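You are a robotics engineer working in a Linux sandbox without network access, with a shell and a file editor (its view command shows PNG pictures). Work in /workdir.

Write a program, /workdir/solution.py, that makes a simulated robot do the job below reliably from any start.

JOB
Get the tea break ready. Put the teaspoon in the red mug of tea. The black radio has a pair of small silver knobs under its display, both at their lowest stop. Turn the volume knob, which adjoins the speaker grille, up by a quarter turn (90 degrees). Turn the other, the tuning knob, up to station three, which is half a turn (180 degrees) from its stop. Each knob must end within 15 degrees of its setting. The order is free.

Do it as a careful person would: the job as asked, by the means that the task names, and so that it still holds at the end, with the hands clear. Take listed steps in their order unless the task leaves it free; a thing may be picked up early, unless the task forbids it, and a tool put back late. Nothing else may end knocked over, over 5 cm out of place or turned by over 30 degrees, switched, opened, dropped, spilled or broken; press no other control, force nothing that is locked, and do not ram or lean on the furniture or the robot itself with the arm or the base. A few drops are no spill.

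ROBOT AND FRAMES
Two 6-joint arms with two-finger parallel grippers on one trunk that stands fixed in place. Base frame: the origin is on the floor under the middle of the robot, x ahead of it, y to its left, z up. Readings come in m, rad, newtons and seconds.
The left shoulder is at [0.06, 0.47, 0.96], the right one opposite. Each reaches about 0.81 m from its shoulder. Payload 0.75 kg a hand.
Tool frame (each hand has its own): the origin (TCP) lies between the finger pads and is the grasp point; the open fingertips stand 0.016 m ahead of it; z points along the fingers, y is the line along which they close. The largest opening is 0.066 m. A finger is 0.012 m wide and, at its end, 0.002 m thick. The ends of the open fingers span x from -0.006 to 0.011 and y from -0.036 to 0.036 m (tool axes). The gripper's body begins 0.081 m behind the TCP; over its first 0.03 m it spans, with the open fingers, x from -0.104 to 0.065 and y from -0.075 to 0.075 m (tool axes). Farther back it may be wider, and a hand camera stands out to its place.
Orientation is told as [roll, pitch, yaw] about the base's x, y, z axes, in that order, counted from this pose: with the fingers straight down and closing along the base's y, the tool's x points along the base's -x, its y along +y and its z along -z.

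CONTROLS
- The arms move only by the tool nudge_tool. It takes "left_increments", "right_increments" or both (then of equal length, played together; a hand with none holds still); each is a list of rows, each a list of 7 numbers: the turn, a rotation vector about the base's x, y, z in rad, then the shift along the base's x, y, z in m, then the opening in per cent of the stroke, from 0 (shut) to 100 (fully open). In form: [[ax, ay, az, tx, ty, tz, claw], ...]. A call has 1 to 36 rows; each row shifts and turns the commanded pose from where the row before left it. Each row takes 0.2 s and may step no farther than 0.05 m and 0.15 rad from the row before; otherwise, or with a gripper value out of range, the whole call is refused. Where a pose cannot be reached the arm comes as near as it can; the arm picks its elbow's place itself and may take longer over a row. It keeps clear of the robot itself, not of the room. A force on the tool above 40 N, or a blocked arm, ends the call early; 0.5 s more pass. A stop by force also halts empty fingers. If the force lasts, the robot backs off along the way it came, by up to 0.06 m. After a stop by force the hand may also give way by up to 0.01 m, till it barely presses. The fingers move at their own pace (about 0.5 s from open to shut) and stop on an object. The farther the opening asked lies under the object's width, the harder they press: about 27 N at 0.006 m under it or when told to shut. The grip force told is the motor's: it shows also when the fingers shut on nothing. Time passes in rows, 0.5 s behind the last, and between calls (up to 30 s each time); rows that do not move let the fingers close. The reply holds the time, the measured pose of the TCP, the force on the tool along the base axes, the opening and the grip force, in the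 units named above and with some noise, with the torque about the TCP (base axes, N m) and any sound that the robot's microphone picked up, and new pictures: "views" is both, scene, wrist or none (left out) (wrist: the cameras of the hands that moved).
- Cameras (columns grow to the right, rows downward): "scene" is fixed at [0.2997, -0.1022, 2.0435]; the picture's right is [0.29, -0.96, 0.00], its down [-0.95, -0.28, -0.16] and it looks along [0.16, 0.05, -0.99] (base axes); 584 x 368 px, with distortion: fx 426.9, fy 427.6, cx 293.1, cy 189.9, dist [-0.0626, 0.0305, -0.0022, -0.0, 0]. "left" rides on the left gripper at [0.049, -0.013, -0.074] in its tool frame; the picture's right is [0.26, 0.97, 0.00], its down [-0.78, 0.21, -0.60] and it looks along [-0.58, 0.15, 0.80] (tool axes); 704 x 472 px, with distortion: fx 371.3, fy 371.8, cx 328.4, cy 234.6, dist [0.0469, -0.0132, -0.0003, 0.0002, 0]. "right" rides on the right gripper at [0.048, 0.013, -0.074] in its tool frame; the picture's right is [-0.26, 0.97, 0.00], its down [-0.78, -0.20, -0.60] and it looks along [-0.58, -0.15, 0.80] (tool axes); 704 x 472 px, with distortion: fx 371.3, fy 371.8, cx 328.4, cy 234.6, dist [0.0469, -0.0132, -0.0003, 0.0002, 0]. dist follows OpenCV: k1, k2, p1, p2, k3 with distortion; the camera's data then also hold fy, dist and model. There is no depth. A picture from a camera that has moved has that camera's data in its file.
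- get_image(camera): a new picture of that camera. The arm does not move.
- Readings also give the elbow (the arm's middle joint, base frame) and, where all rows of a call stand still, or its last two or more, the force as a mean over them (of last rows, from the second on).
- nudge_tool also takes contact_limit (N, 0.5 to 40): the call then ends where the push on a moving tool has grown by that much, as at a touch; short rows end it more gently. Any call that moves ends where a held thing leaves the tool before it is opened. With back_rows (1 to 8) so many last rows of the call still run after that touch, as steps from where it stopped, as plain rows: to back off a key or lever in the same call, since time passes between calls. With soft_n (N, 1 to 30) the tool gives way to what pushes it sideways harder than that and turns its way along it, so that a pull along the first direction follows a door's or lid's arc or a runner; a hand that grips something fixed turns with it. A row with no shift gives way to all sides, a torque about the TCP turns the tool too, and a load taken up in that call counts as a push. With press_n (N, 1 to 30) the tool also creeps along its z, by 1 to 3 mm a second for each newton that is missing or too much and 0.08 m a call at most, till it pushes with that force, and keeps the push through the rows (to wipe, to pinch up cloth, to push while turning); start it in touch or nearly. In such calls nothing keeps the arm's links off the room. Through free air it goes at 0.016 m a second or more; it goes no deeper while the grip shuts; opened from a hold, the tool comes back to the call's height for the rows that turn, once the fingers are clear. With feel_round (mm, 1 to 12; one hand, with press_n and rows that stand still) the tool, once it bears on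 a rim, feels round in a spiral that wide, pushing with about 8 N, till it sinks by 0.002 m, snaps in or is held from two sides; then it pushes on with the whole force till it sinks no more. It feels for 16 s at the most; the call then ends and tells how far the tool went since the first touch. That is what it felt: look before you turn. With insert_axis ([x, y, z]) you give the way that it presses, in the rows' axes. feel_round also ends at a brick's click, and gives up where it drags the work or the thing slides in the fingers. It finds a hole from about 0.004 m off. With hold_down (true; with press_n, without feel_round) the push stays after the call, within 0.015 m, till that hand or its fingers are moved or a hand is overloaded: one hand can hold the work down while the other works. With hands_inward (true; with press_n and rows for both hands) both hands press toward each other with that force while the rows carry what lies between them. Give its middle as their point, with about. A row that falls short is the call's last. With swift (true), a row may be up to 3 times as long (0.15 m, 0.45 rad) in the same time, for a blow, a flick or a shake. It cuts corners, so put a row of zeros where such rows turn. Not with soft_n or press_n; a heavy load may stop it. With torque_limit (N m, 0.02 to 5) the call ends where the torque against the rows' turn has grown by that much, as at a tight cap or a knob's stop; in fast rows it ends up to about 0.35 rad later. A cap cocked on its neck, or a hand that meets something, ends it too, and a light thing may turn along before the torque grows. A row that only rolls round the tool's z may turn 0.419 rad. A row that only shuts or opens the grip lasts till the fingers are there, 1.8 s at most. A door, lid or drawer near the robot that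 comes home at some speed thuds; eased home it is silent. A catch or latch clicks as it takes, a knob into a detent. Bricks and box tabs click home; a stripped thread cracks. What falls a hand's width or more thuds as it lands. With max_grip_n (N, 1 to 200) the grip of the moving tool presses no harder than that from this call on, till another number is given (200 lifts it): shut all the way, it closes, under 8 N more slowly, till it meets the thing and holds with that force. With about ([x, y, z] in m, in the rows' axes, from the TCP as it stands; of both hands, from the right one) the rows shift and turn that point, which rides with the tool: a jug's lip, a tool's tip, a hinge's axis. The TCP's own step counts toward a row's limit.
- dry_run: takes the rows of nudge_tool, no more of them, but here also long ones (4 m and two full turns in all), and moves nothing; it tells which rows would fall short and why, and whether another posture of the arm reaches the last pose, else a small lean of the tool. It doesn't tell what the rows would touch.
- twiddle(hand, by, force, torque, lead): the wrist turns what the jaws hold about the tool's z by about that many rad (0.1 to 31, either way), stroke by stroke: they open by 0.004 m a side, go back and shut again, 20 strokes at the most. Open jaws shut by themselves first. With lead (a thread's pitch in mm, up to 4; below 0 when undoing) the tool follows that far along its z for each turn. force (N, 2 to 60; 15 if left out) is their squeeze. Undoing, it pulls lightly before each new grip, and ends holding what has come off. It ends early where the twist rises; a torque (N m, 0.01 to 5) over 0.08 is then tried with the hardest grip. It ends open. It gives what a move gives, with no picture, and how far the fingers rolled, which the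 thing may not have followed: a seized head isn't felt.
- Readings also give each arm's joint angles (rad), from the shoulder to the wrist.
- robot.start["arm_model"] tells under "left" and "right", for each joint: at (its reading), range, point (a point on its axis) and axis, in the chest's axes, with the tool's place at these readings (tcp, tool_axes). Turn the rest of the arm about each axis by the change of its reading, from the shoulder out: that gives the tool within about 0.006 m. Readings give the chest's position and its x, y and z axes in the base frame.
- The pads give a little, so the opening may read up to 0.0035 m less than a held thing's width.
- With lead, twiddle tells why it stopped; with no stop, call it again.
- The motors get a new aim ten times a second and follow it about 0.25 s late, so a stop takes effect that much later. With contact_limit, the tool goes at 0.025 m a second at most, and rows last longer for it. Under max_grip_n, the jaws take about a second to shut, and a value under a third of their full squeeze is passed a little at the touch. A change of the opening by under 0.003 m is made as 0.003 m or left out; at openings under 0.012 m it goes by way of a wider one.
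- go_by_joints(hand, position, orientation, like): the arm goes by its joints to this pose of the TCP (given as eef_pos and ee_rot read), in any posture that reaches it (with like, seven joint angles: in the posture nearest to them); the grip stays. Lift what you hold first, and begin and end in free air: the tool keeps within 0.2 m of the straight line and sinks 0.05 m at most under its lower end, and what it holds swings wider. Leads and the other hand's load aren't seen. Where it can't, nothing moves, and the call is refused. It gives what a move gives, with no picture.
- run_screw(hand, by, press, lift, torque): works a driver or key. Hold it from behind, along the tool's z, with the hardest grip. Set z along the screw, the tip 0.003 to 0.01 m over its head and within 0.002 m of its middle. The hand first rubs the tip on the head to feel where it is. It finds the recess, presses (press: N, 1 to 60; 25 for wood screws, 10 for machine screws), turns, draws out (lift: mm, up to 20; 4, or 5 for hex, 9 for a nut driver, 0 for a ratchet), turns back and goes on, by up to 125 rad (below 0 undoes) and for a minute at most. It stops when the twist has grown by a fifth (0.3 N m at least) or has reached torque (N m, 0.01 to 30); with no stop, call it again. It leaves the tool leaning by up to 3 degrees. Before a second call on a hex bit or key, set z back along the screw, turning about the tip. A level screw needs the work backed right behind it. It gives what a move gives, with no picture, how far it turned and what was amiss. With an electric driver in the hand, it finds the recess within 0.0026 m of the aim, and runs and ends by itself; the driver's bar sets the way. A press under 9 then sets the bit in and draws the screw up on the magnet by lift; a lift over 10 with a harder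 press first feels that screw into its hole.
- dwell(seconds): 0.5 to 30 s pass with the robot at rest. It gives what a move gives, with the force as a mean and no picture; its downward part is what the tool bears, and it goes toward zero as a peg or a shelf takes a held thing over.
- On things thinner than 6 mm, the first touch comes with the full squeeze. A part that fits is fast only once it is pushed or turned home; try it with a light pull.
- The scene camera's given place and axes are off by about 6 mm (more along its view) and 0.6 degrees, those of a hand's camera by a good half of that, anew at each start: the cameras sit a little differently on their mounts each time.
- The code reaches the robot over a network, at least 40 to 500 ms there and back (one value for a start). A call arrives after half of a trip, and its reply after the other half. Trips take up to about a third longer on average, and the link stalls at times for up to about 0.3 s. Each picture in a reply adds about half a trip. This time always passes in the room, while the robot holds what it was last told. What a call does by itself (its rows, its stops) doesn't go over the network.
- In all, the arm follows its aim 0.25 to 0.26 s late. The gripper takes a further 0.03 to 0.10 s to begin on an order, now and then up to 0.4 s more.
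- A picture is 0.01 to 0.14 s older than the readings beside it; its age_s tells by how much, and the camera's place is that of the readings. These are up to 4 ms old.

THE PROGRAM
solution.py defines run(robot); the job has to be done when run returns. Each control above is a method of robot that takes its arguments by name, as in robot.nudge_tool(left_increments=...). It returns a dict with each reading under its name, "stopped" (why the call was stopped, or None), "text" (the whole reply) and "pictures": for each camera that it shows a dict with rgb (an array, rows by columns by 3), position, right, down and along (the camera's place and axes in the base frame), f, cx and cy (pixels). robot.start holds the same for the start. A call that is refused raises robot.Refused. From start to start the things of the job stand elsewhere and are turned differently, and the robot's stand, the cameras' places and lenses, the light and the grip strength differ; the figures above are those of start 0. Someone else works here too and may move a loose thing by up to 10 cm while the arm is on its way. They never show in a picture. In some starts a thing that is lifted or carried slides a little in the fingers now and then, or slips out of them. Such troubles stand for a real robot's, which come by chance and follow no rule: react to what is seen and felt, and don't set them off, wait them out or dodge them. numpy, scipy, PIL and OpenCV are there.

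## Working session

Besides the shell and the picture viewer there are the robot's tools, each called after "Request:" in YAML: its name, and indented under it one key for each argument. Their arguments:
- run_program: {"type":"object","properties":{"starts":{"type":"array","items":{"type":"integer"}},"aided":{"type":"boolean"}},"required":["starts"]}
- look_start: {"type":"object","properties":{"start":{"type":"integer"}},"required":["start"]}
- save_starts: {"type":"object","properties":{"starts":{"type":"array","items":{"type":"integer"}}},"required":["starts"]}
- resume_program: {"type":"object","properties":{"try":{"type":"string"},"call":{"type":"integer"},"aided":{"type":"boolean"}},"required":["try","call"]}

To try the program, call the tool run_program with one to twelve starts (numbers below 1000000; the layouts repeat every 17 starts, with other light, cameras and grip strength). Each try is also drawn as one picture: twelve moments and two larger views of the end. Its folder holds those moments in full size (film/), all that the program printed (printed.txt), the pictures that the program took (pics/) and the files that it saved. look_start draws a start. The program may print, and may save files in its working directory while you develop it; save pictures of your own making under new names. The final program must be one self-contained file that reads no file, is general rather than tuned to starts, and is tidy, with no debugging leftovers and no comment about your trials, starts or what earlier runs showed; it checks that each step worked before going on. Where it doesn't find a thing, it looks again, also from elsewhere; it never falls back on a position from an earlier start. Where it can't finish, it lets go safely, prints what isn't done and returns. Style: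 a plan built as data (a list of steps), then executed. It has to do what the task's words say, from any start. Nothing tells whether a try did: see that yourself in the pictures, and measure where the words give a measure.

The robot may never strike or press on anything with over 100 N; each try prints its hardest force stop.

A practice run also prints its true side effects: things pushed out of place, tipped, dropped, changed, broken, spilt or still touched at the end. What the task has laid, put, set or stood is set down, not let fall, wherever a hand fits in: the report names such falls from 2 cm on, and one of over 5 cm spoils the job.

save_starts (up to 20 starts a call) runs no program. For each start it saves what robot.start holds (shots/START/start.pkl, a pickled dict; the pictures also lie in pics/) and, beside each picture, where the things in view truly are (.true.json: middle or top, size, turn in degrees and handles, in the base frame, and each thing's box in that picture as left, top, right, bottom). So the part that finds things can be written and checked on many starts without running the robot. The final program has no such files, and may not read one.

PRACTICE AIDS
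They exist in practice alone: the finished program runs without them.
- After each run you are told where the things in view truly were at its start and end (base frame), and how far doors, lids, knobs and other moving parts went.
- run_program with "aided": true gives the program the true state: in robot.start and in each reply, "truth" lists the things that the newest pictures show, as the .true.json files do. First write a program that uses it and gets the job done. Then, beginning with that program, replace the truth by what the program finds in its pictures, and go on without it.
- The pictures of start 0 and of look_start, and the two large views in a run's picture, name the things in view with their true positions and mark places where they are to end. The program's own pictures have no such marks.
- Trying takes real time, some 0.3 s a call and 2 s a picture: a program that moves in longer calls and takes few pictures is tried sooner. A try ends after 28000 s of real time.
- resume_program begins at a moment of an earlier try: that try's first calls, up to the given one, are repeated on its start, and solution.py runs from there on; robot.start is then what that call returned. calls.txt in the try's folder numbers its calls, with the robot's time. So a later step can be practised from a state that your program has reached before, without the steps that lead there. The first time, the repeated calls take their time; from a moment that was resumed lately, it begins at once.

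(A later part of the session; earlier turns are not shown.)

```bash
cd /workdir; mkdir -p dev; cat > dev/lib.py <<'EOF'
import numpy as np, cv2, pickle, json
from scipy.spatial.transform import Rotation as Rot
R0=np.diag([-1.,1.,-1.])
def rpy2R(r): return Rot.from_euler('xyz',r).as_matrix()@R0
def R2rpy(R): return Rot.from_matrix(R@R0.T).as_euler('xyz')
def rv(v): return Rot.from_rotvec(v).as_matrix()
class Arm:
    def __init__(s,start,hand):
        m=start['arm_model'][hand]; s.off=np.array(start['chest position'])
        s.idx=[i for i,a in enumerate(m['axis']) if np.linalg.norm(a)>.5]
        s.at=np.array(m['at'])[s.idx]; s.rng=np.array(m['range'])[s.idx]
        s.pt=np.array(m['point'])[s.idx]+s.off; ax=np.array(m['axis'])[s.idx]; s.ax=ax/np.linalg.norm(ax,axis=1)[:,None]
        s.tcp=np.array(m['tcp'])+s.off; s.R=Rot.from_matrix(np.array(m['tool_axes']).T).as_matrix()
    def fk(s,q,full=False):
        R=np.eye(3);t=np.zeros(3);P=[];A=[]
        for i in range(6):
            P.append(R@s.pt[i]+t);A.append(R@s.ax[i])
            Ri=rv(s.ax[i]*(q[i]-s.at[i])); t=t+R@(s.pt[i]-Ri@s.pt[i]); R=R@Ri
        p=R@s.tcp+t
        if full: return p,R@s.R,np.array(P),np.array(A)
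        return p,R@s.R
    def ik(s,p,R,q0,n=60):
        q=np.array(q0,float)
        for _ in range(n):
            pp,RR,P,A=s.fk(q,True)
            e=np.r_[p-pp,0.2*Rot.from_matrix(R@RR.T).as_rotvec()]
            if np.linalg.norm(e)<1e-5: break
            J=np.vstack([np.cross(A,pp-P).T,0.2*A.T])
            dq=J.T@np.linalg.solve(J@J.T+1e-5*np.eye(6),e)
            dq*=min(1,0.3/np.abs(dq).max())
            q=np.clip(q+dq,s.rng[:,0],s.rng[:,1])
        return q,np.linalg.norm(e)
def K(p): return np.array([[p['f'],0,p['cx']],[0,p.get('fy',p['f']),p['cy']],[0,0,1.]])
def camR(p): return np.array([p['right'],p['down'],p['along']]).T
def proj(p,X):
    X=np.atleast_2d(X); c=(X-np.array(p['position']))@camR(p)
    return cv2.projectPoints(c.reshape(-1,1,3),np.zeros(3),np.zeros(3),K(p),np.array(p['dist'],float))[0].reshape(-1,2)
def rays(p,uv):
    n=cv2.undistortPoints(np.array(uv,float).reshape(-1,1,2),K(p),np.array(p['dist'],float)).reshape(-1,2)
    return np.c_[n,np.ones(len(n))]@camR(p).T
def onz(p,uv,z):
    r=rays(p,uv);o=np.array(p['position']); return o+r*((z-o[2])/r[:,2])[:,None]
def load(s): return pickle.load(open(f'/workdir/shots/{s}/start.pkl','rb'))
def truth(s,c=None):
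    T={}
    for cc in ([c] if c else ['left','right','scene']):
        for t in json.load(open(f'/workdir/shots/{s}/pics/000_{cc}.true.json'))['things']: T[t['name']]=t
    return T
EOF
cat > dev/e1.py <<'EOF'
from lib import *
np.set_printoptions(precision=3,suppress=True)
for s in range(17):
    d=load(s)
    out=[]
    for c in ['right','scene']:
        T=truth(s,c);p=d['pictures'][c]
        for n in ['site radio volume knob','site radio tuning knob']:
            if n in T:
                b=T[n]['box'];uv=np.array([b[0]+b[2],b[1]+b[3]])/2
                out.append((c,(uv-proj(p,T[n]['centre'])[0]).round(1)))
    print(s,out)
d=load(0);a=Arm(d,'right')
print(np.linalg.norm(a.pt[3-1]-a.pt[1]),np.linalg.norm(a.pt[4]-a.pt[2]),np.linalg.norm(a.pt[4]-a.tcp))
def knobR(t,phi):
    t=np.radians(t);z=np.array([np.cos(t),0,-np.sin(t)]);y=np.array([0,1,0.]);x=np.cross(y,z)
    return rv([np.radians(phi),0,0])@np.c_[x,y,z]
for kn in [(0.771,-0.202),(0.721,-0.152),(0.721,-0.349)]:
  for t in [25,30,35,40]:
    o=[]
    for phi in [-40,-30,-15,0,15,30,45,60]:
        R=knobR(t,phi);p=np.array([*kn,0.966])-0.011*R[:,2]
        q,e=a.ik(p,R,[0.4,0.5,1.,0,1,0.4],200)
        o.append(f'{phi}: e{e*1000:.0f} '+','.join(f'{v:.1f}' for v in q[2:]))
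    print(kn,t,' | '.join(o))
EOF
cd dev; python3 e1.py
```

```text
0 [('right', array([-0.7, 21.4])), ('right', array([-1.3, 20.1])), ('scene', array([ 0.4, -5.9])), ('scene', array([ 0.3, -5.8]))]Traceback (most recent call last):
  File "/workdir/dev/e1.py", line 10, in <module>
    b=T[n]['box'];uv=np.array([b[0]+b[2],b[1]+b[3]])/2
      ~~~~^^^^^^^
KeyError: 'box'
```

```bash
cd /workdir/dev; sed -i "s/if n in T:/if n in T and 'box' in T[n]:/" e1.py; python3 e1.py
```

```text
0 [('right', array([-0.7, 21.4])), ('right', array([-1.3, 20.1])), ('scene', array([ 0.4, -5.9])), ('scene', array([ 0.3, -5.8]))]
1 [('scene', array([-1.4, -1.4])), ('scene', array([-1.1, -0.9]))]
2 [('right', array([ 11.4, -37.3])), ('right', array([ 11.9, -38. ])), ('scene', array([-2.2, -5.1])), ('scene', array([-2.2, -5. ]))]
3 [('right', array([2.3, 0.7])), ('right', array([2.4, 0.5])), ('scene', array([-1.2, -3.8])), ('scene', array([-1.1, -3.1]))]
4 [('right', array([-2.5, -7.9])), ('right', array([-2. , -6.5])), ('scene', array([-0.4,  1. ])), ('scene', array([-0.6,  0.6]))]
5 [('right', array([ 6.1, 24.5])), ('right', array([ 6.3, 27.4])), ('scene', array([5.3, 3.6])), ('scene', array([4.9, 3.7]))]
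6 [('right', array([ 15.1, -30.1])), ('right', array([ 16.5, -28. ])), ('scene', array([-2.5, -3.7])), ('scene', array([-2.7, -3.9]))]
7 [('right', array([-16.8,   3.9])), ('right', array([-16.8,   4.2])), ('scene', array([-3.4, -0.7])), ('scene', array([-3.5, -0.3]))]
8 [('right', array([ 3.5, -7.1])), ('right', array([ 4.1, -6.2])), ('scene', array([-2.3, -3.1])), ('scene', array([-2.3, -3.1]))]
9 [('right', array([-0.6,  0.2])), ('right', array([-0.3,  0.5])), ('scene', array([-0.5,  1.2])), ('scene', array([-1. ,  0.8]))]
10 [('right', array([-4.6, 11. ])), ('right', array([-4.9, 11.8])), ('scene', array([ 0.8, -3.8])), ('scene', array([ 0.5, -4.2]))]
11 [('right', array([-13.5,   9. ])), ('right', array([-13.9,   8.7])), ('scene', array([0.6, 2.1])), ('scene', array([0.4, 2. ]))]
12 [('right', array([-1.2, 10.1])), ('right', array([-1.5,  9.5])), ('scene', array([2.2, 3.9])), ('scene', array([2.6, 3.3]))]
13 [('right', array([-10.5,  -0.9])), ('right', array([-10.2,  -1.2])), ('scene', array([ 0.7, -4.4])), ('scene', array([ 1.2, -4.1]))]
14 [('right', array([-21.3,  14.2])), ('right', array([-20.7,  15.9])), ('scene', array([-0.5,  5.1])), ('scene', array([-0.7,  5.4]))]
15 [('right', array([ 14.1, -11.7])), ('right', array([ 14. , -10.8])), ('scene', array([ 0.4, -3.4])), ('scene', array([ 0.1, -3.3]))]
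16 [('right', array([ -0.8, -10.4])), ('right', array([ -0.8, -11.3])), ('scene', array([-4.1,  0. ])), ('scene', array([-3.8,  0.1]))]
0.305842492142606 0.30008422151122843 0.19981326282306708
(0.771, -0.202) 25 -40: e84 0.3,-1.1,0.9,0.5 | -30: e65 0.2,-1.0,0.9,0.5 | -15: e0 0.4,-0.9,0.8,0.7 | 0: e0 0.6,-0.8,0.6,0.9 | 15: e0 0.8,-0.8,0.4,1.1 | 30: e0 0.9,-0.7,0.2,1.3 | 45: e0 1.0,-0.9,0.1,1.7 | 60: e0 1.0,2.9,0.1,-1.8
(0.771, -0.202) 30 -40: e44 0.1,-1.0,1.1,0.3 | -30: e30 0.1,-0.8,1.0,0.4 | -15: e13 0.1,-0.7,1.0,0.5 | 0: e0 0.4,-0.6,0.8,0.7 | 15: e0 0.6,-0.5,0.5,0.9 | 30: e0 0.8,-0.3,0.3,0.9 | 45: e0 0.9,0.2,0.2,0.6 | 60: e0 1.0,1.8,0.1,-0.7
(0.771, -0.202) 35 -40: e54 0.0,-0.9,1.2,0.2 | -30: e41 0.0,-0.8,1.1,0.3 | -15: e25 0.0,-0.6,1.1,0.4 | 0: e10 0.0,-0.4,1.0,0.5 | 15: e0 0.5,-0.3,0.7,0.7 | 30: e0 0.7,-0.1,0.5,0.7 | 45: e0 0.8,0.4,0.3,0.4 | 60: e0 0.9,1.4,0.2,-0.3
(0.771, -0.202) 40 -40: e53 0.5,-0.9,1.1,0.4 | -30: e47 0.5,-0.8,1.1,0.5 | -15: e36 0.4,-0.6,1.0,0.5 | 0: e22 0.4,-0.4,0.9,0.6 | 15: e8 0.0,-0.2,1.0,0.5 | 30: e0 0.5,0.1,0.6,0.6 | 45: e0 0.7,0.5,0.4,0.3 | 60: e0 0.8,1.2,0.4,-0.1
(0.721, -0.152) 25 -40: e13 0.2,-1.1,1.0,0.5 | -30: e0 0.5,-1.1,0.9,0.7 | -15: e0 0.7,-1.1,0.8,1.0 | 0: e0 0.8,-1.0,0.6,1.2 | 15: e0 1.0,-1.1,0.5,1.5 | 30: e0 1.1,-1.2,0.3,1.9 | 45: e0 1.1,-1.8,0.2,2.7 | 60: e0 1.2,0.4,-0.2,0.7
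(0.721, -0.152) 30 -40: e66 0.3,-1.1,1.1,0.5 | -30: e52 0.3,-1.0,1.1,0.6 | -15: e0 0.5,-0.9,0.9,0.8 | 0: e0 0.7,-0.8,0.7,1.0 | 15: e0 0.9,-0.8,0.5,1.2 | 30: e0 1.0,-0.8,0.3,1.4 | 45: e0 1.1,-1.0,0.1,1.9 | 60: e0 1.2,-0.2,-0.1,1.3
(0.721, -0.152) 35 -40: e35 0.1,-1.0,1.2,0.4 | -30: e23 0.1,-0.9,1.2,0.4 | -15: e11 0.1,-0.7,1.1,0.6 | 0: e0 0.6,-0.6,0.8,0.8 | 15: e0 0.8,-0.5,0.6,1.0 | 30: e0 1.0,-0.4,0.4,1.0 | 45: e0 1.1,0.1,0.1,0.8 | 60: e0 1.2,2.1,0.1,-1.0
(0.721, -0.152) 40 -40: e51 0.0,-0.9,1.3,0.3 | -30: e37 0.0,-0.8,1.3,0.4 | -15: e21 0.0,-0.6,1.2,0.5 | 0: e15 0.2,-0.5,1.1,0.6 | 15: e0 0.7,-0.4,0.7,0.8 | 30: e0 0.9,-0.1,0.5,0.8 | 45: e0 1.0,0.4,0.3,0.5 | 60: e0 1.1,1.5,0.2,-0.5
(0.721, -0.349) 25 -40: e0 1.3,-1.6,0.6,1.1 | -30: e0 1.4,-1.6,0.5,1.2 | -15: e0 1.4,-1.5,0.4,1.4 | 0: e0 1.4,-1.5,0.2,1.6 | 15: e0 1.5,-1.9,0.1,2.2 | 30: e0 1.5,2.6,0.1,-2.1 | 45: e0 1.5,2.4,0.3,-1.7 | 60: e0 1.5,2.4,0.4,-1.5
(0.721, -0.349) 30 -40: e0 1.3,-1.4,0.7,0.9 | -30: e0 1.3,-1.3,0.6,1.0 | -15: e0 1.3,-1.1,0.4,1.0 | 0: e0 1.4,-0.9,0.3,1.0 | 15: e0 1.4,-0.3,0.1,0.7 | 30: e0 1.4,1.4,0.1,-0.9 | 45: e0 1.5,1.9,0.3,-1.2 | 60: e0 1.5,2.1,0.5,-1.2
(0.721, -0.349) 35 -40: e0 1.2,-1.2,0.8,0.7 | -30: e0 1.2,-1.1,0.7,0.8 | -15: e0 1.2,-0.9,0.5,0.8 | 0: e0 1.3,-0.6,0.4,0.7 | 15: e0 1.3,-0.0,0.3,0.3 | 30: e0 1.4,0.9,0.2,-0.4 | 45: e0 1.4,1.5,0.4,-0.8 | 60: e0 1.4,1.9,0.5,-0.9
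(0.721, -0.349) 40 -40: e0 1.0,-1.1,0.9,0.6 | -30: e0 1.1,-0.9,0.8,0.6 | -15: e0 1.1,-0.7,0.6,0.6 | 0: e0 1.2,-0.4,0.5,0.5 | 15: e0 1.2,0.1,0.4,0.2 | 30: e0 1.3,0.7,0.4,-0.2 | 45: e0 1.3,1.3,0.5,-0.5 | 60: e0 1.4,1.6,0.6,-0.7
```

```bash
cd /workdir; cat > dev/exp_base.py <<'EOF'
import numpy as np, cv2, pickle, json, os
from scipy.spatial.transform import Rotation as Rot
np.set_printoptions(precision=4,suppress=True,linewidth=200)
R0=np.diag([-1.,1.,-1.])
def rpy2R(r): return Rot.from_euler('xyz',r).as_matrix()@R0
def R2rpy(R): return Rot.from_matrix(R@R0.T).as_euler('xyz')
def rv(v): return Rot.from_rotvec(v).as_matrix()
LOG=[]
def log(tag,r):
    LOG.append((tag,dict(r)))
def dump(): pickle.dump(LOG,open('log.pkl','wb'))
class Hand:
    def __init__(s,robot,name):
        s.robot=robot;s.n=name;s.last=robot.start;s.claw=100
        s.p,s.R=s.pose()
    def pose(s): return np.array(s.last[s.n+'_eef_pos']),rpy2R(s.last[s.n+'_ee_rot'])
    def rows(s,rows,tag='',**kw):
        r=getattr(s.robot,'nudge_tool')(**{s.n+'_increments':[list(map(float,x)) for x in rows]},**kw)
        s.last=r;log(tag,r)
        p,R=s.pose()
        print(tag,'t',r['time'],'pos',p,'err',(p-s.p)*1000,np.degrees(Rot.from_matrix(R@s.R.T).as_rotvec()).round(1),'F',r[s.n+'_contact_force'],'w',r[s.n+'_grip_width'],'q',r[s.n+'_joint angles'],r['stopped'])
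        return r
    def go(s,p,R=None,claw=None,tag='',v=0.03,w=0.1,still=2,**kw):
        R=s.R if R is None else R
        if claw is not None: s.claw=claw
        d=np.array(p)-s.p;a=Rot.from_matrix(R@s.R.T).as_rotvec()
        n=int(max(1,np.ceil(np.linalg.norm(d)/v),np.ceil(np.linalg.norm(a)/w)))
        s.p=np.array(p,float);s.R=R
        return s.rows([[*(a/n),*(d/n),s.claw]]*n+[[0]*6+[s.claw]]*still,tag,**kw)
def knobR(t,phi):
    t=np.radians(t);z=np.array([np.cos(t),0,-np.sin(t)]);y=np.array([0,1,0.]);x=np.cross(y,z)
    return rv([np.radians(phi),0,0])@np.c_[x,y,z]
def lookR(z,yhint):
    z=np.array(z,float);z/=np.linalg.norm(z);y=np.array(yhint,float);y-=z*(y@z);y/=np.linalg.norm(y);return np.c_[np.cross(y,z),y,z]
def things(r): 
    t=r['truth']
    return t
EOF
cat > dev/x1.py <<'EOF'
def run(robot):
    print(os.getcwd(), type(robot.start['truth']), str(robot.start['truth'])[:300])
    log('start',robot.start)
    H=Hand(robot,'right');L=Hand(robot,'left')
    kn=np.array([0.771,-0.225,0.966])
    try:
        for i in range(3): H.go(H.p,tag='still')
        H.go([0.5,-0.27,1.17],knobR(50,10),tag='far',views='both')
        for i in range(2): H.go(H.p,tag='still')
        R=knobR(30,15)
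        H.go(kn-0.16*R[:,2]+[0,0,0.03],R,tag='mid',views='wrist')
        H.go(kn-0.09*R[:,2],R,tag='near',views='both')
        H.go(kn-0.055*R[:,2],R,claw=50,tag='near2',views='wrist')
        L.go([0.42,0.2,1.2],lookR([0.4,-0.6,-0.8],[0.8,0.6,0]),tag='L')
        L.go([0.52,0.08,1.09],lookR([0.25,-0.8,-0.75],[1,0.2,0]),tag='L2',views='both')
        H.go(H.p,claw=0,tag='shut',views='wrist',still=4)
        log('img',robot.get_image(camera='left'))
        print(H.last['text'])
    finally: dump()
EOF
cat dev/exp_base.py dev/x1.py > solution.py
```

```text
(no output)
```

Request:
run_program:
  starts: [0]
  aided: true

```text
start 0: the program ran to its end; ended at 22 s after 13 calls; force stops 0; side effects: none; picture: runs/002_start0/film.png
truly, at the start (base frame, m): teaspoon middle [0.545, 0.14, 0.917], turned 120.0 degrees; red mug middle [0.368, 0.077, 0.958], turned 111.0 degrees; site radio volume knob middle [0.771, -0.202, 0.966], turned to 0.0 degrees (shut 0.0, open 270.0); site radio tuning knob middle [0.771, -0.249, 0.966], turned to 0.0 degrees (shut 0.0, open 270.0); blue mug middle [0.438, 0.586, 0.958], turned -130.0 degrees; lid middle [0.51, -0.15, 0.998], turned -90.0 degrees; yellow mug middle [0.456, 0.303, 0.958], turned -70.0 degrees; biscuit tin middle [0.51, -0.15, 0.952], turned -90.0 degrees; milk mug middle [0.59, 0.581, 0.965], turned -90.0 degrees; bread slice middle [0.41, -0.39, 0.917]; kettle switch middle [0.633, 0.513, 0.948], turned to 0.0 degrees (shut 0.0, open 14.0); kettle lid middle [0.731, 0.565, 1.125], turned to -0.0 degrees (shut 0.0, open 82.0)
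truly, at the end (base frame, m): teaspoon middle [0.545, 0.14, 0.917], turned 120.0 degrees; red mug middle [0.368, 0.077, 0.958], turned 111.0 degrees; site radio volume knob middle [0.771, -0.202, 0.966], turned to 0.0 degrees (shut 0.0, open 270.0); site radio tuning knob middle [0.771, -0.249, 0.966], turned to 0.0 degrees (shut 0.0, open 270.0); site radio middle [0.822, -0.15, 1.006], turned -90.0 degrees; site radio cord middle [0.873, -0.348, 0.95]; site radio plug middle [0.918, -0.37, 1.06], turned -90.0 degrees; lid middle [0.51, -0.15, 0.998], turned -90.0 degrees; toaster middle [0.722, -0.5, 1.005], turned -90.0 degrees; biscuit tin middle [0.51, -0.15, 0.952], turned -90.0 degrees; toaster lever middle [0.691, -0.5, 1.036], slid to -0.0 (shut 0.0, open 0.076); toaster cancel button middle [0.585, -0.47, 0.948], slid to -0.0 (shut 0.0, open 0.002); blue dish cloth middle [0.61, 0.27, 0.913], its own corners [[0.55, 0.331, 0.911], [0.549, 0.326, 0.913], [0.552, 0.326, 0.914], [0.556, 0.33, 0.916]], 26% lying open; yellow mug middle [0.456, 0.303, 0.958], turned -70.0 degrees; fan heater heat dial middle [0.79, 0.105, 1.144], turned to 0.0 degrees (shut 0.0, open 120.0); fan heater middle [0.79, 0.17, 1.036], turned -90.0 degrees
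truly, parts that move: site radio volume knob turns from 0 (shut) to 270 (open) degrees: 0 at the start, 0 to 0 on the way, 0 at the end; site radio tuning knob turns from 0 (shut) to 270 (open) degrees: 0 at the start, 0 to 0 on the way, 0 at the end; kettle switch turns from 0 (shut) to 14 (open) degrees: 0 at the start, 0 to 0 on the way, 0 at the end; kettle lid turns from 0 (shut) to 82 (open) degrees: -0 at the start, -0 to -0 on the way, -0 at the end; toaster cancel button slides from 0 (shut) to 2 (open) mm: -0 at the start, -0 to -0 on the way, -0 at the end; toaster lever slides from 0 (shut) to 76 (open) mm: -0 at the start, -0 to -0 on the way, -0 at the end; toaster browning dial turns from 0 (shut) to 250 (open) degrees: 100 at the start, 100 to 100 on the way, 100 at the end; fan heater heat dial turns from 0 (shut) to 120 (open) degrees: 0 at the start, 0 to 0 on the way, 0 at the end
 [ 0.2636 -0.1219  1.1903] err [ 0.7  0.9 -1.5] [0. 0. 0.] F [5.4, 9.2, 11.2] w 0.066 q [1.042, 0.34, 0.0, 0.641, 0.002, 2.171, 1.04] None
far t 6.5 pos [ 0.5028 -0.2692  1.1583] err [  2.8   0.8 -11.7] [-0.5  1.4  0.5] F [14.4, 9.7, 9.5] w 0.066 q [0.501, 0.028, 0.0, 1.36, -0.208, 1.094, 0.588] None
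still t 7.7 pos [ 0.5027 -0.2693  1.1583] err [  2.7   0.7 -11.7] [-0.5  1.4  0.5] F [11.9, 7.6, 7.9] w 0.066 q [0.501, 0.028, 0.0, 1.361, -0.208, 1.094, 0.588] None
still t 8.8 pos [ 0.5026 -0.2694  1.1583] err [  2.6   0.6 -11.7] [-0.5  1.4  0.5] F [11.3, 6.7, 5.7] w 0.066 q [0.501, 0.028, 0.0, 1.361, -0.208, 1.094, 0.588] None
mid t 11.0 pos [ 0.629  -0.25    1.0686] err [-3.4359 -4.2945 -4.6741] [-0.   0.5  0.7] F [-12.9, -6.4, -1.4] w 0.066 q [0.45, 0.307, 0.0, 1.468, -0.672, 0.408, 1.077] None
near t 12.6 pos [ 0.6906 -0.2401  1.0015] err [-2.4577 -3.4531 -7.9667] [0.2 0.7 0.6] F [-16.1, -5.9, 0.8] w 0.066 q [0.415, 0.571, 0.0, 1.271, -0.719, 0.339, 1.122] None
near2 t 14.1 pos [ 0.7209 -0.2343  0.9869] err [-2.4686 -2.1825 -5.663 ] [0.3 0.4 0.6] F [-19.8, -10.1, -0.8] w 0.033 q [0.401, 0.7, 0.0, 1.096, -0.623, 0.361, 1.018] None
L t 17.4 pos [0.4186 0.2037 1.198 ] err [-1.4  3.7 -2. ] [0.3 0.6 0.5] F [-10.4, 5.8, -9.2] w 0.066 q [0.501, -0.073, 0.0, 1.358, 0.332, 1.211, -0.445] None
L2 t 19.8 pos [0.519  0.0844 1.0806] err [-1.   4.4 -9.4] [0.5 0.8 0.4] F [-17.5, 9.2, -6.7] w 0.066 q [0.532, 0.443, 0.0, 1.094, 0.621, 1.021, -0.965] None
shut t 21.7 pos [ 0.7219 -0.2348  0.9869] err [-1.4686 -2.6825 -5.663 ] [0.3 0.5 0.5] F [-18.0, -8.2, -0.6] w 0.0 q [0.4, 0.702, 0.0, 1.089, -0.613, 0.367, 1.007] None
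time: 21.7
left_eef_pos: [0.5191, 0.0842, 1.0809]
left_ee_rot: [0.063, -0.829, -1.354]
left_contact_force: [-14.1, 8.6, -5.4]
left_mean force: [-16.06, 9.4, -5.86]
left_wrist_torque: [0.01, -0.21, 0.14]
left_grip_width: 0.066
left_grip_force: 0.1
left_joint angles: [0.532, 0.443, 0.0, 1.094, 0.621, 1.021, -0.965]
left_elbow: [0.2169, 0.3771, 1.205]
right_eef_pos: [0.7219, -0.2348, 0.9869]
right_ee_rot: [0.494, -0.981, -0.414]
right_contact_force: [-18.0, -8.2, -0.6]
right_mean force: [-18.39, -8.47, -0.26]
right_wrist_torque: [0.12, -0.22, 0.16]
right_grip_width: 0.0
right_grip_force: 20.6
right_joint angles: [0.4, 0.702, 0.0, 1.089, -0.613, 0.367, 1.007]
right_elbow: [0.2799, -0.3769, 1.1511]
right joints allow a turn about the tool's z of: [2.094, -4.014]
chest position: [0.0, -0.0, 0.9602]
chest axes: [[1.0, 0.0, 0.0], [0.0, 1.0, 0.0], [0.0, 0.0, 1.0]]
```

```bash
cd /workdir; ls -R runs/002_start0 | head -60; head -c 900 runs/002_start0/printed.txt; cat runs/002_start0/calls.txt | cut -c1-150
```

```text
runs/002_start0:
calls.txt
film
film.png
log.pkl
pics
printed.txt
solution.py

runs/002_start0/film:
00_0s.png
01_0s.png
02_6s.png
03_6s.png
04_6s.png
05_13s.png
06_13s.png
07_20s.png
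08_20s.png
09_20s.png
10_22s.png
11_22s.png

runs/002_start0/pics:
000_left.json
000_left.png
000_right.json
000_right.png
000_scene.json
000_scene.png
004_right.json
004_right.png
004_scene.json
004_scene.png
007_right.json
007_right.png
008_right.json
008_right.png
008_scene.json
008_scene.png
009_right.json
009_right.png
011_left.json
011_left.png
011_scene.json
011_scene.png
012_right.json
012_right.png
013_left.json
013_left.png
/workdir/runs/002_start0 <class 'list'> [{'name': 'teaspoon', 'centre': [0.545, 0.14, 0.917], 'size': [0.14, 0.029, 0.014], 'yaw': 120.0, 'tilt': 0, 'foot_top_z': [0.91, 0.924], 'handles': [[0.555, 0.123, 0.917]]}, {'name': 'red mug', 'centre': [0.368, 0.077, 0.958], 'size': [0.119, 0.08, 0.095], 'yaw': 111.0, 'tilt': 0, 'foot_top_z': [0.
still t 1.2 pos [ 0.2636 -0.1218  1.1905] err [ 0.7  1.  -1.3] [0. 0. 0.] F [7.2, 11.6, 12.5] w 0.066 q [1.042, 0.34, 0.0, 0.639, 0.002, 2.173, 1.04] None
still t 2.3 pos [ 0.2636 -0.1218  1.1904] err [ 0.7  1.  -1.4] [0. 0. 0.] F [5.0, 10.6, 11.7] w 0.066 q [1.042, 0.34, 0.0, 0.641, 0.002, 2.171, 1.04] None
still t 3.5 pos [ 0.2636 -0.1219  1.1903] err [ 0.7  0.9 -1.5] [0. 0. 0.] F [5.4, 9.2, 11.2] w 0.066 q [1.042, 0.34, 0.0, 0.641, 0.002, 2.171, 1.04] None
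far t 6.5 pos [ 0.5028 -0.2692  1.1583] err [  2.8   0.8 -11.7] [-0.5  1.4  0.5] F [14.4, 9.7, 1 1.2 s nudge_tool
2 2.3 s nudge_tool
3 3.5 s nudge_tool
4 6.5 s nudge_tool
5 7.7 s nudge_tool
6 8.8 s nudge_tool
7 11.0 s nudge_tool
8 12.6 s nudge_tool
9 14.1 s nudge_tool
10 17.4 s nudge_tool
11 19.8 s nudge_tool
12 21.7 s nudge_tool
13 21.8 s get_image
```

View /workdir/runs/002_start0/film.png

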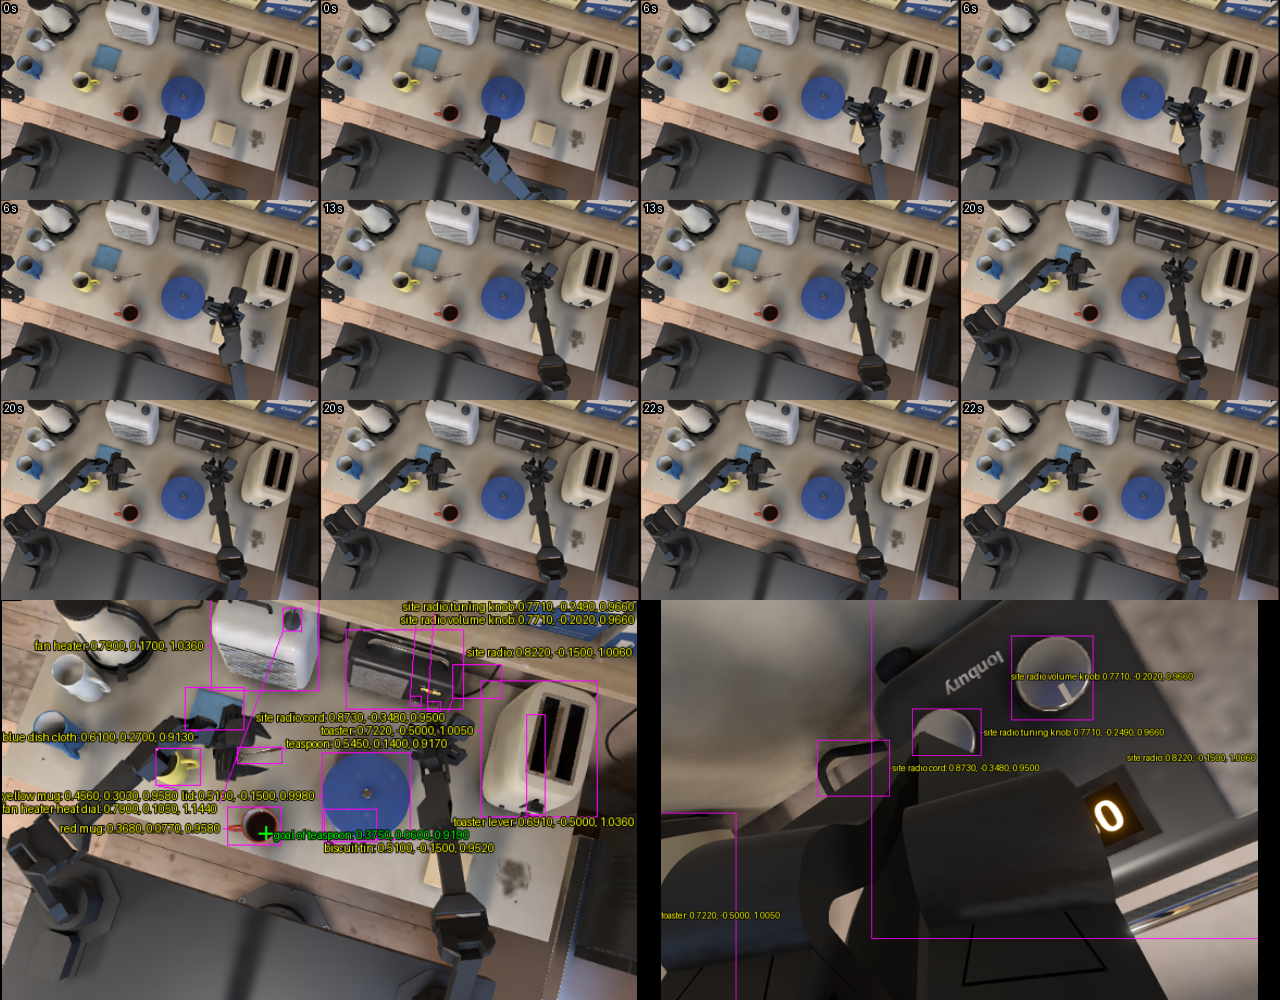

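```bash
cd /workdir; cat > dev/mont.py <<'EOF'
import sys,cv2,numpy as np
out=sys.argv[1];cols=int(sys.argv[2]);sc=float(sys.argv[3]);fs=sys.argv[4:]
ims=[]
for f in fs:
    im=cv2.imread(f)
    im=cv2.resize(im,None,fx=sc,fy=sc,interpolation=cv2.INTER_AREA if sc<1 else cv2.INTER_CUBIC)
    cv2.putText(im,'/'.join(f.replace('runs/','').replace('pics/','').split('/')[-2:]),(3,14),0,0.45,(0,255,255),1);ims.append(im)
h=max(i.shape[0] for i in ims);w=max(i.shape[1] for i in ims)
ims=[cv2.copyMakeBorder(i,0,h-i.shape[0],0,w-i.shape[1],0) for i in ims]
while len(ims)%cols: ims.append(np.zeros_like(ims[0]))
cv2.imwrite(out,np.vstack([np.hstack(ims[i:i+cols]) for i in range(0,len(ims),cols)]))
EOF
P=runs/002_start0/pics; python3 dev/mont.py v/a.png 2 1 $P/004_right.png $P/007_right.png $P/008_right.png $P/009_right.png $P/012_right.png $P/013_left.png
```

```text
(no output)
```

View /workdir/v/a.png

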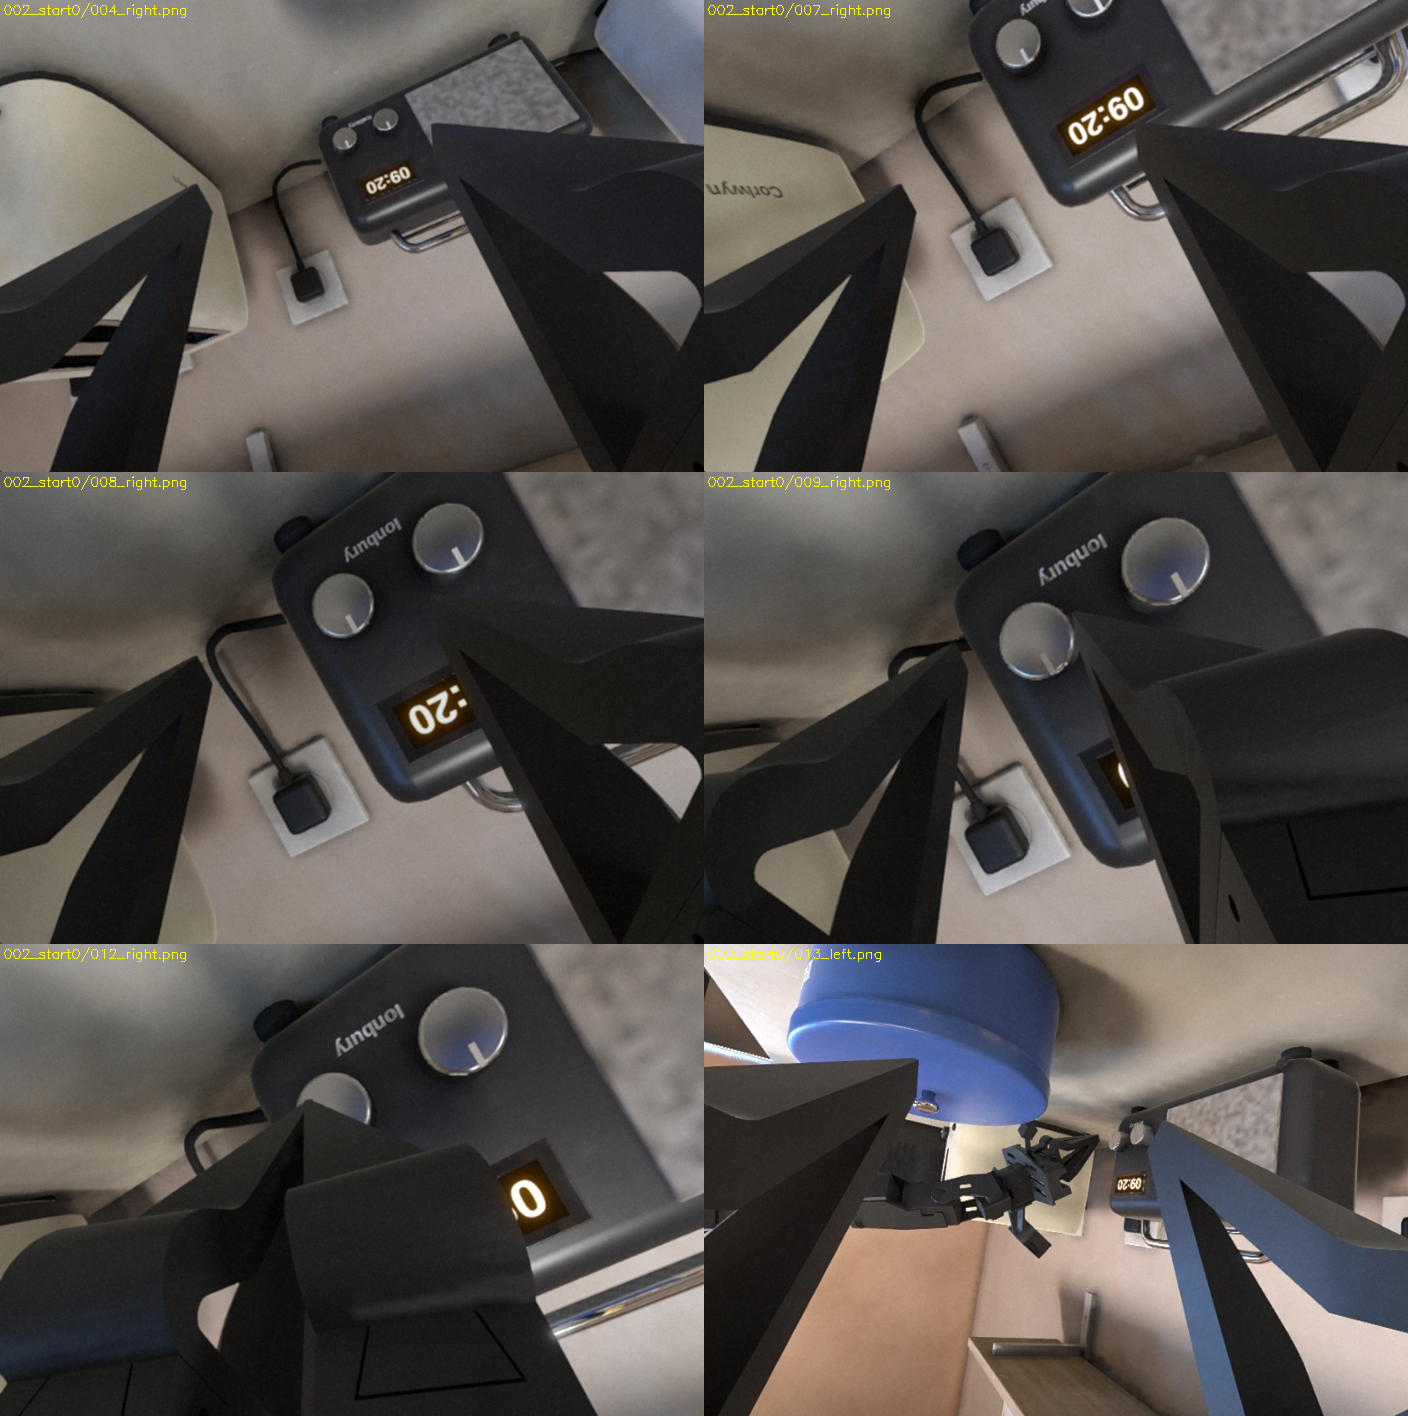

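```bash
cd /workdir; python3 -c "
import cv2,numpy as np,pickle
P='runs/002_start0/pics/'
a=cv2.imread(P+'009_right.png')[20:260,220:560];b=cv2.imread(P+'013_left.png')[130:370,150:490]
g=lambda x:cv2.resize((255*(x/255.)**0.6).astype(np.uint8),None,fx=3,fy=3,interpolation=cv2.INTER_CUBIC)
cv2.imwrite('v/a.png',np.vstack([g(a),g(b)]))
L=pickle.load(open('runs/002_start0/log.pkl','rb'))
for t,r in L:
    if t in('near2','near'): print([x for x in r['truth'] if 'radio' in x['name']])
"
```

```text
[{'name': 'site radio volume knob', 'centre': [0.771, -0.202, 0.966], 'handles': [[0.769, -0.202, 0.966]], 'moves': 'turns', 'axis': [1.0, 0.0, 0.0], 'pivot': [0.779, -0.202, 0.966], 'now': 0.0, 'shut_open': [0.0, 270.0]}, {'name': 'site radio tuning knob', 'centre': [0.771, -0.249, 0.966], 'handles': [[0.769, -0.249, 0.966]], 'moves': 'turns', 'axis': [1.0, 0.0, 0.0], 'pivot': [0.779, -0.249, 0.966], 'now': 0.0, 'shut_open': [0.0, 270.0]}, {'name': 'site radio', 'centre': [0.822, -0.15, 1.006], 'size': [0.26, 0.086, 0.192], 'yaw': -90.0, 'tilt': 0, 'foot_top_z': [0.91, 1.102], 'handles': [[0.822, -0.15, 1.094]]}, {'name': 'site radio cord', 'centre': [0.873, -0.348, 0.95], 'corners': [[0.907, -0.37, 1.026], [0.83, -0.285, 0.939], [0.83, -0.285, 0.939], [0.892, -0.37, 0.951]], 'top_z': 1.026}, {'name': 'site radio plug', 'centre': [0.918, -0.37, 1.06], 'size': [0.04, 0.042, 0.043], 'yaw': -90.0, 'tilt': 90, 'foot_top_z': [1.039, 1.081]}]
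[{'name': 'site radio volume knob', 'centre': [0.771, -0.202, 0.966], 'handles': [[0.769, -0.202, 0.966]], 'moves': 'turns', 'axis': [1.0, 0.0, 0.0], 'pivot': [0.779, -0.202, 0.966], 'now': 0.0, 'shut_open': [0.0, 270.0]}, {'name': 'site radio tuning knob', 'centre': [0.771, -0.249, 0.966], 'handles': [[0.769, -0.249, 0.966]], 'moves': 'turns', 'axis': [1.0, 0.0, 0.0], 'pivot': [0.779, -0.249, 0.966], 'now': 0.0, 'shut_open': [0.0, 270.0]}, {'name': 'site radio', 'centre': [0.822, -0.15, 1.006], 'size': [0.26, 0.086, 0.192], 'yaw': -90.0, 'tilt': 0, 'foot_top_z': [0.91, 1.102], 'handles': [[0.822, -0.15, 1.094]]}, {'name': 'site radio cord', 'centre': [0.873, -0.348, 0.95], 'corners': [[0.907, -0.37, 1.026], [0.83, -0.285, 0.939], [0.83, -0.285, 0.939], [0.892, -0.37, 0.951]], 'top_z': 1.026}, {'name': 'site radio plug', 'centre': [0.918, -0.37, 1.06], 'size': [0.04, 0.042, 0.043], 'yaw': -90.0, 'tilt': 90, 'foot_top_z': [1.039, 1.081]}]
```

View /workdir/v/a.png

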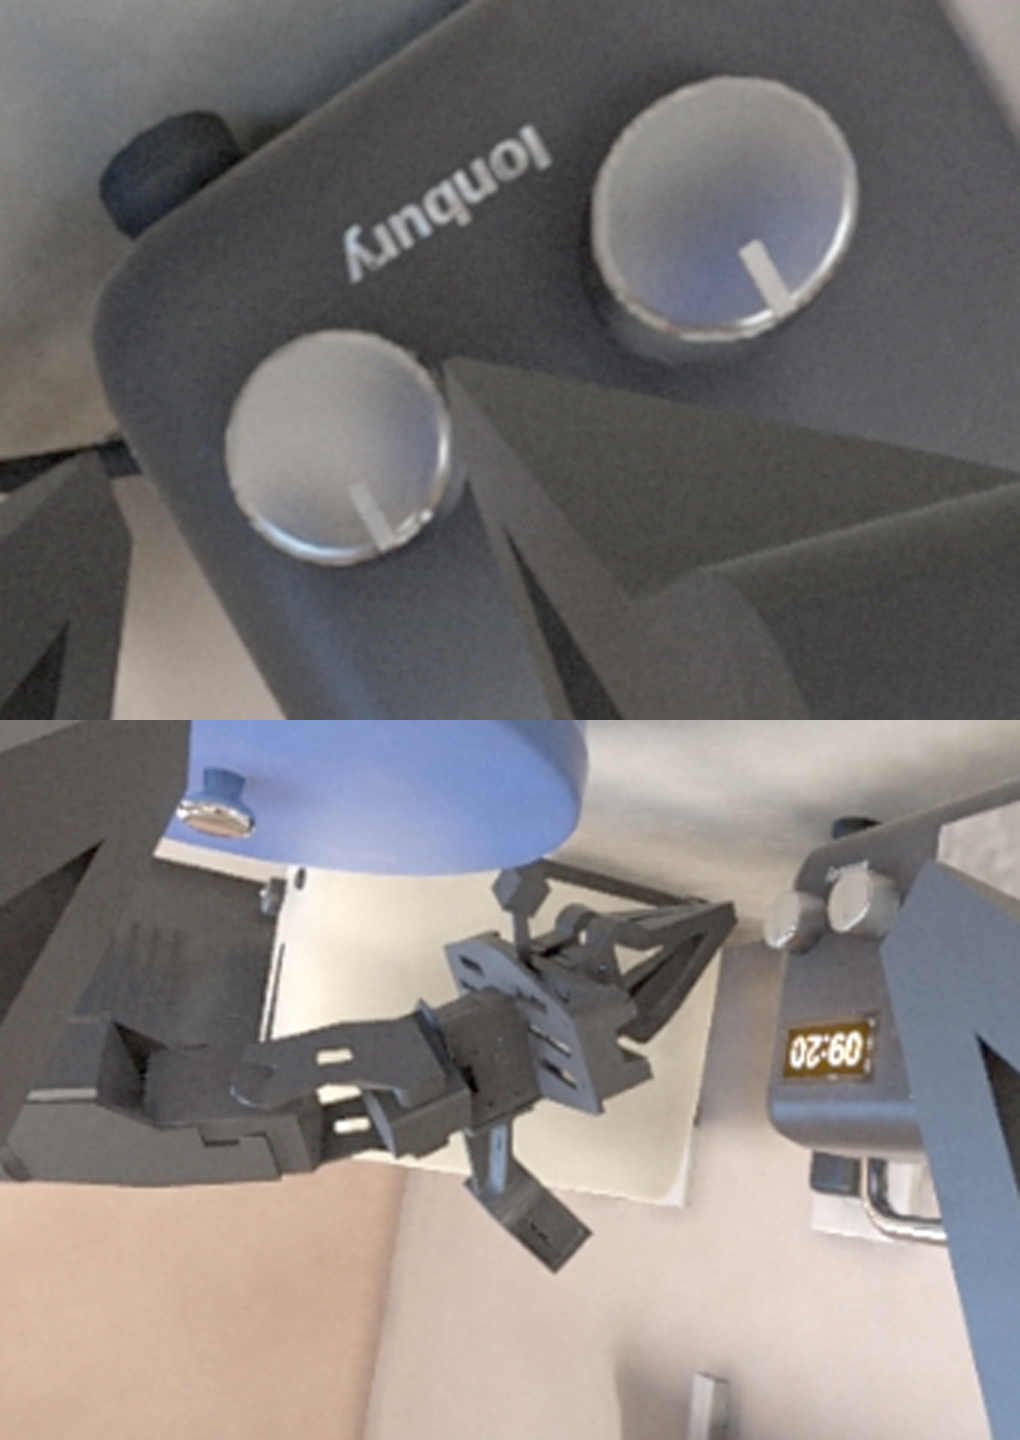

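```bash
cd /workdir; cat > dev/x2.py <<'EOF'
def yawR(a): return rv([0,0,np.radians(a)])
def graspR(sdir,a):
    s=np.array([np.cos(np.radians(sdir)),np.sin(np.radians(sdir)),0]);a=np.radians(a)
    z=np.cos(a)*np.array([0,0,-1.])+np.sin(a)*s; y=np.cross([0,0,1.],s)
    return np.c_[np.cross(y,z),y,z]
def run(robot):
    log('start',robot.start)
    H=Hand(robot,'right');L=Hand(robot,'left')
    try:
        sp=np.array([0.545,0.14,0.917])
        R=graspR(60,10)
        H.go([0.43,0.05,1.15],R,tag='a',views='both')
        H.go([0.48,0.08,1.06],R,tag='b',views='wrist')
        R=graspR(30,30)
        H.go([0.51,0.12,0.99],R,tag='c',views='wrist')
        H.go([0.525,0.128,0.95],R,tag='d',views='wrist')
        H.go([0.48,0.08,1.1],R,tag='up')
        H.go([0.36,0.05,1.12],graspR(50,0),tag='mug',views='wrist')
        L.go([0.45,0.42,1.12],graspR(0,-15),tag='L',views='wrist')
        H.go([0.4,-0.2,1.19],graspR(0,0),tag='back')
        H.go([0.56,-0.27,1.10],graspR(0,-20),tag='fing',views='wrist')
        for c in [75,50,25,12,0]:
            H.go(H.p,claw=c,tag=f'claw{c}',views='wrist',still=4)
    finally: dump()
EOF
cat dev/exp_base.py dev/x2.py > solution.py
```

```text
(no output)
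```

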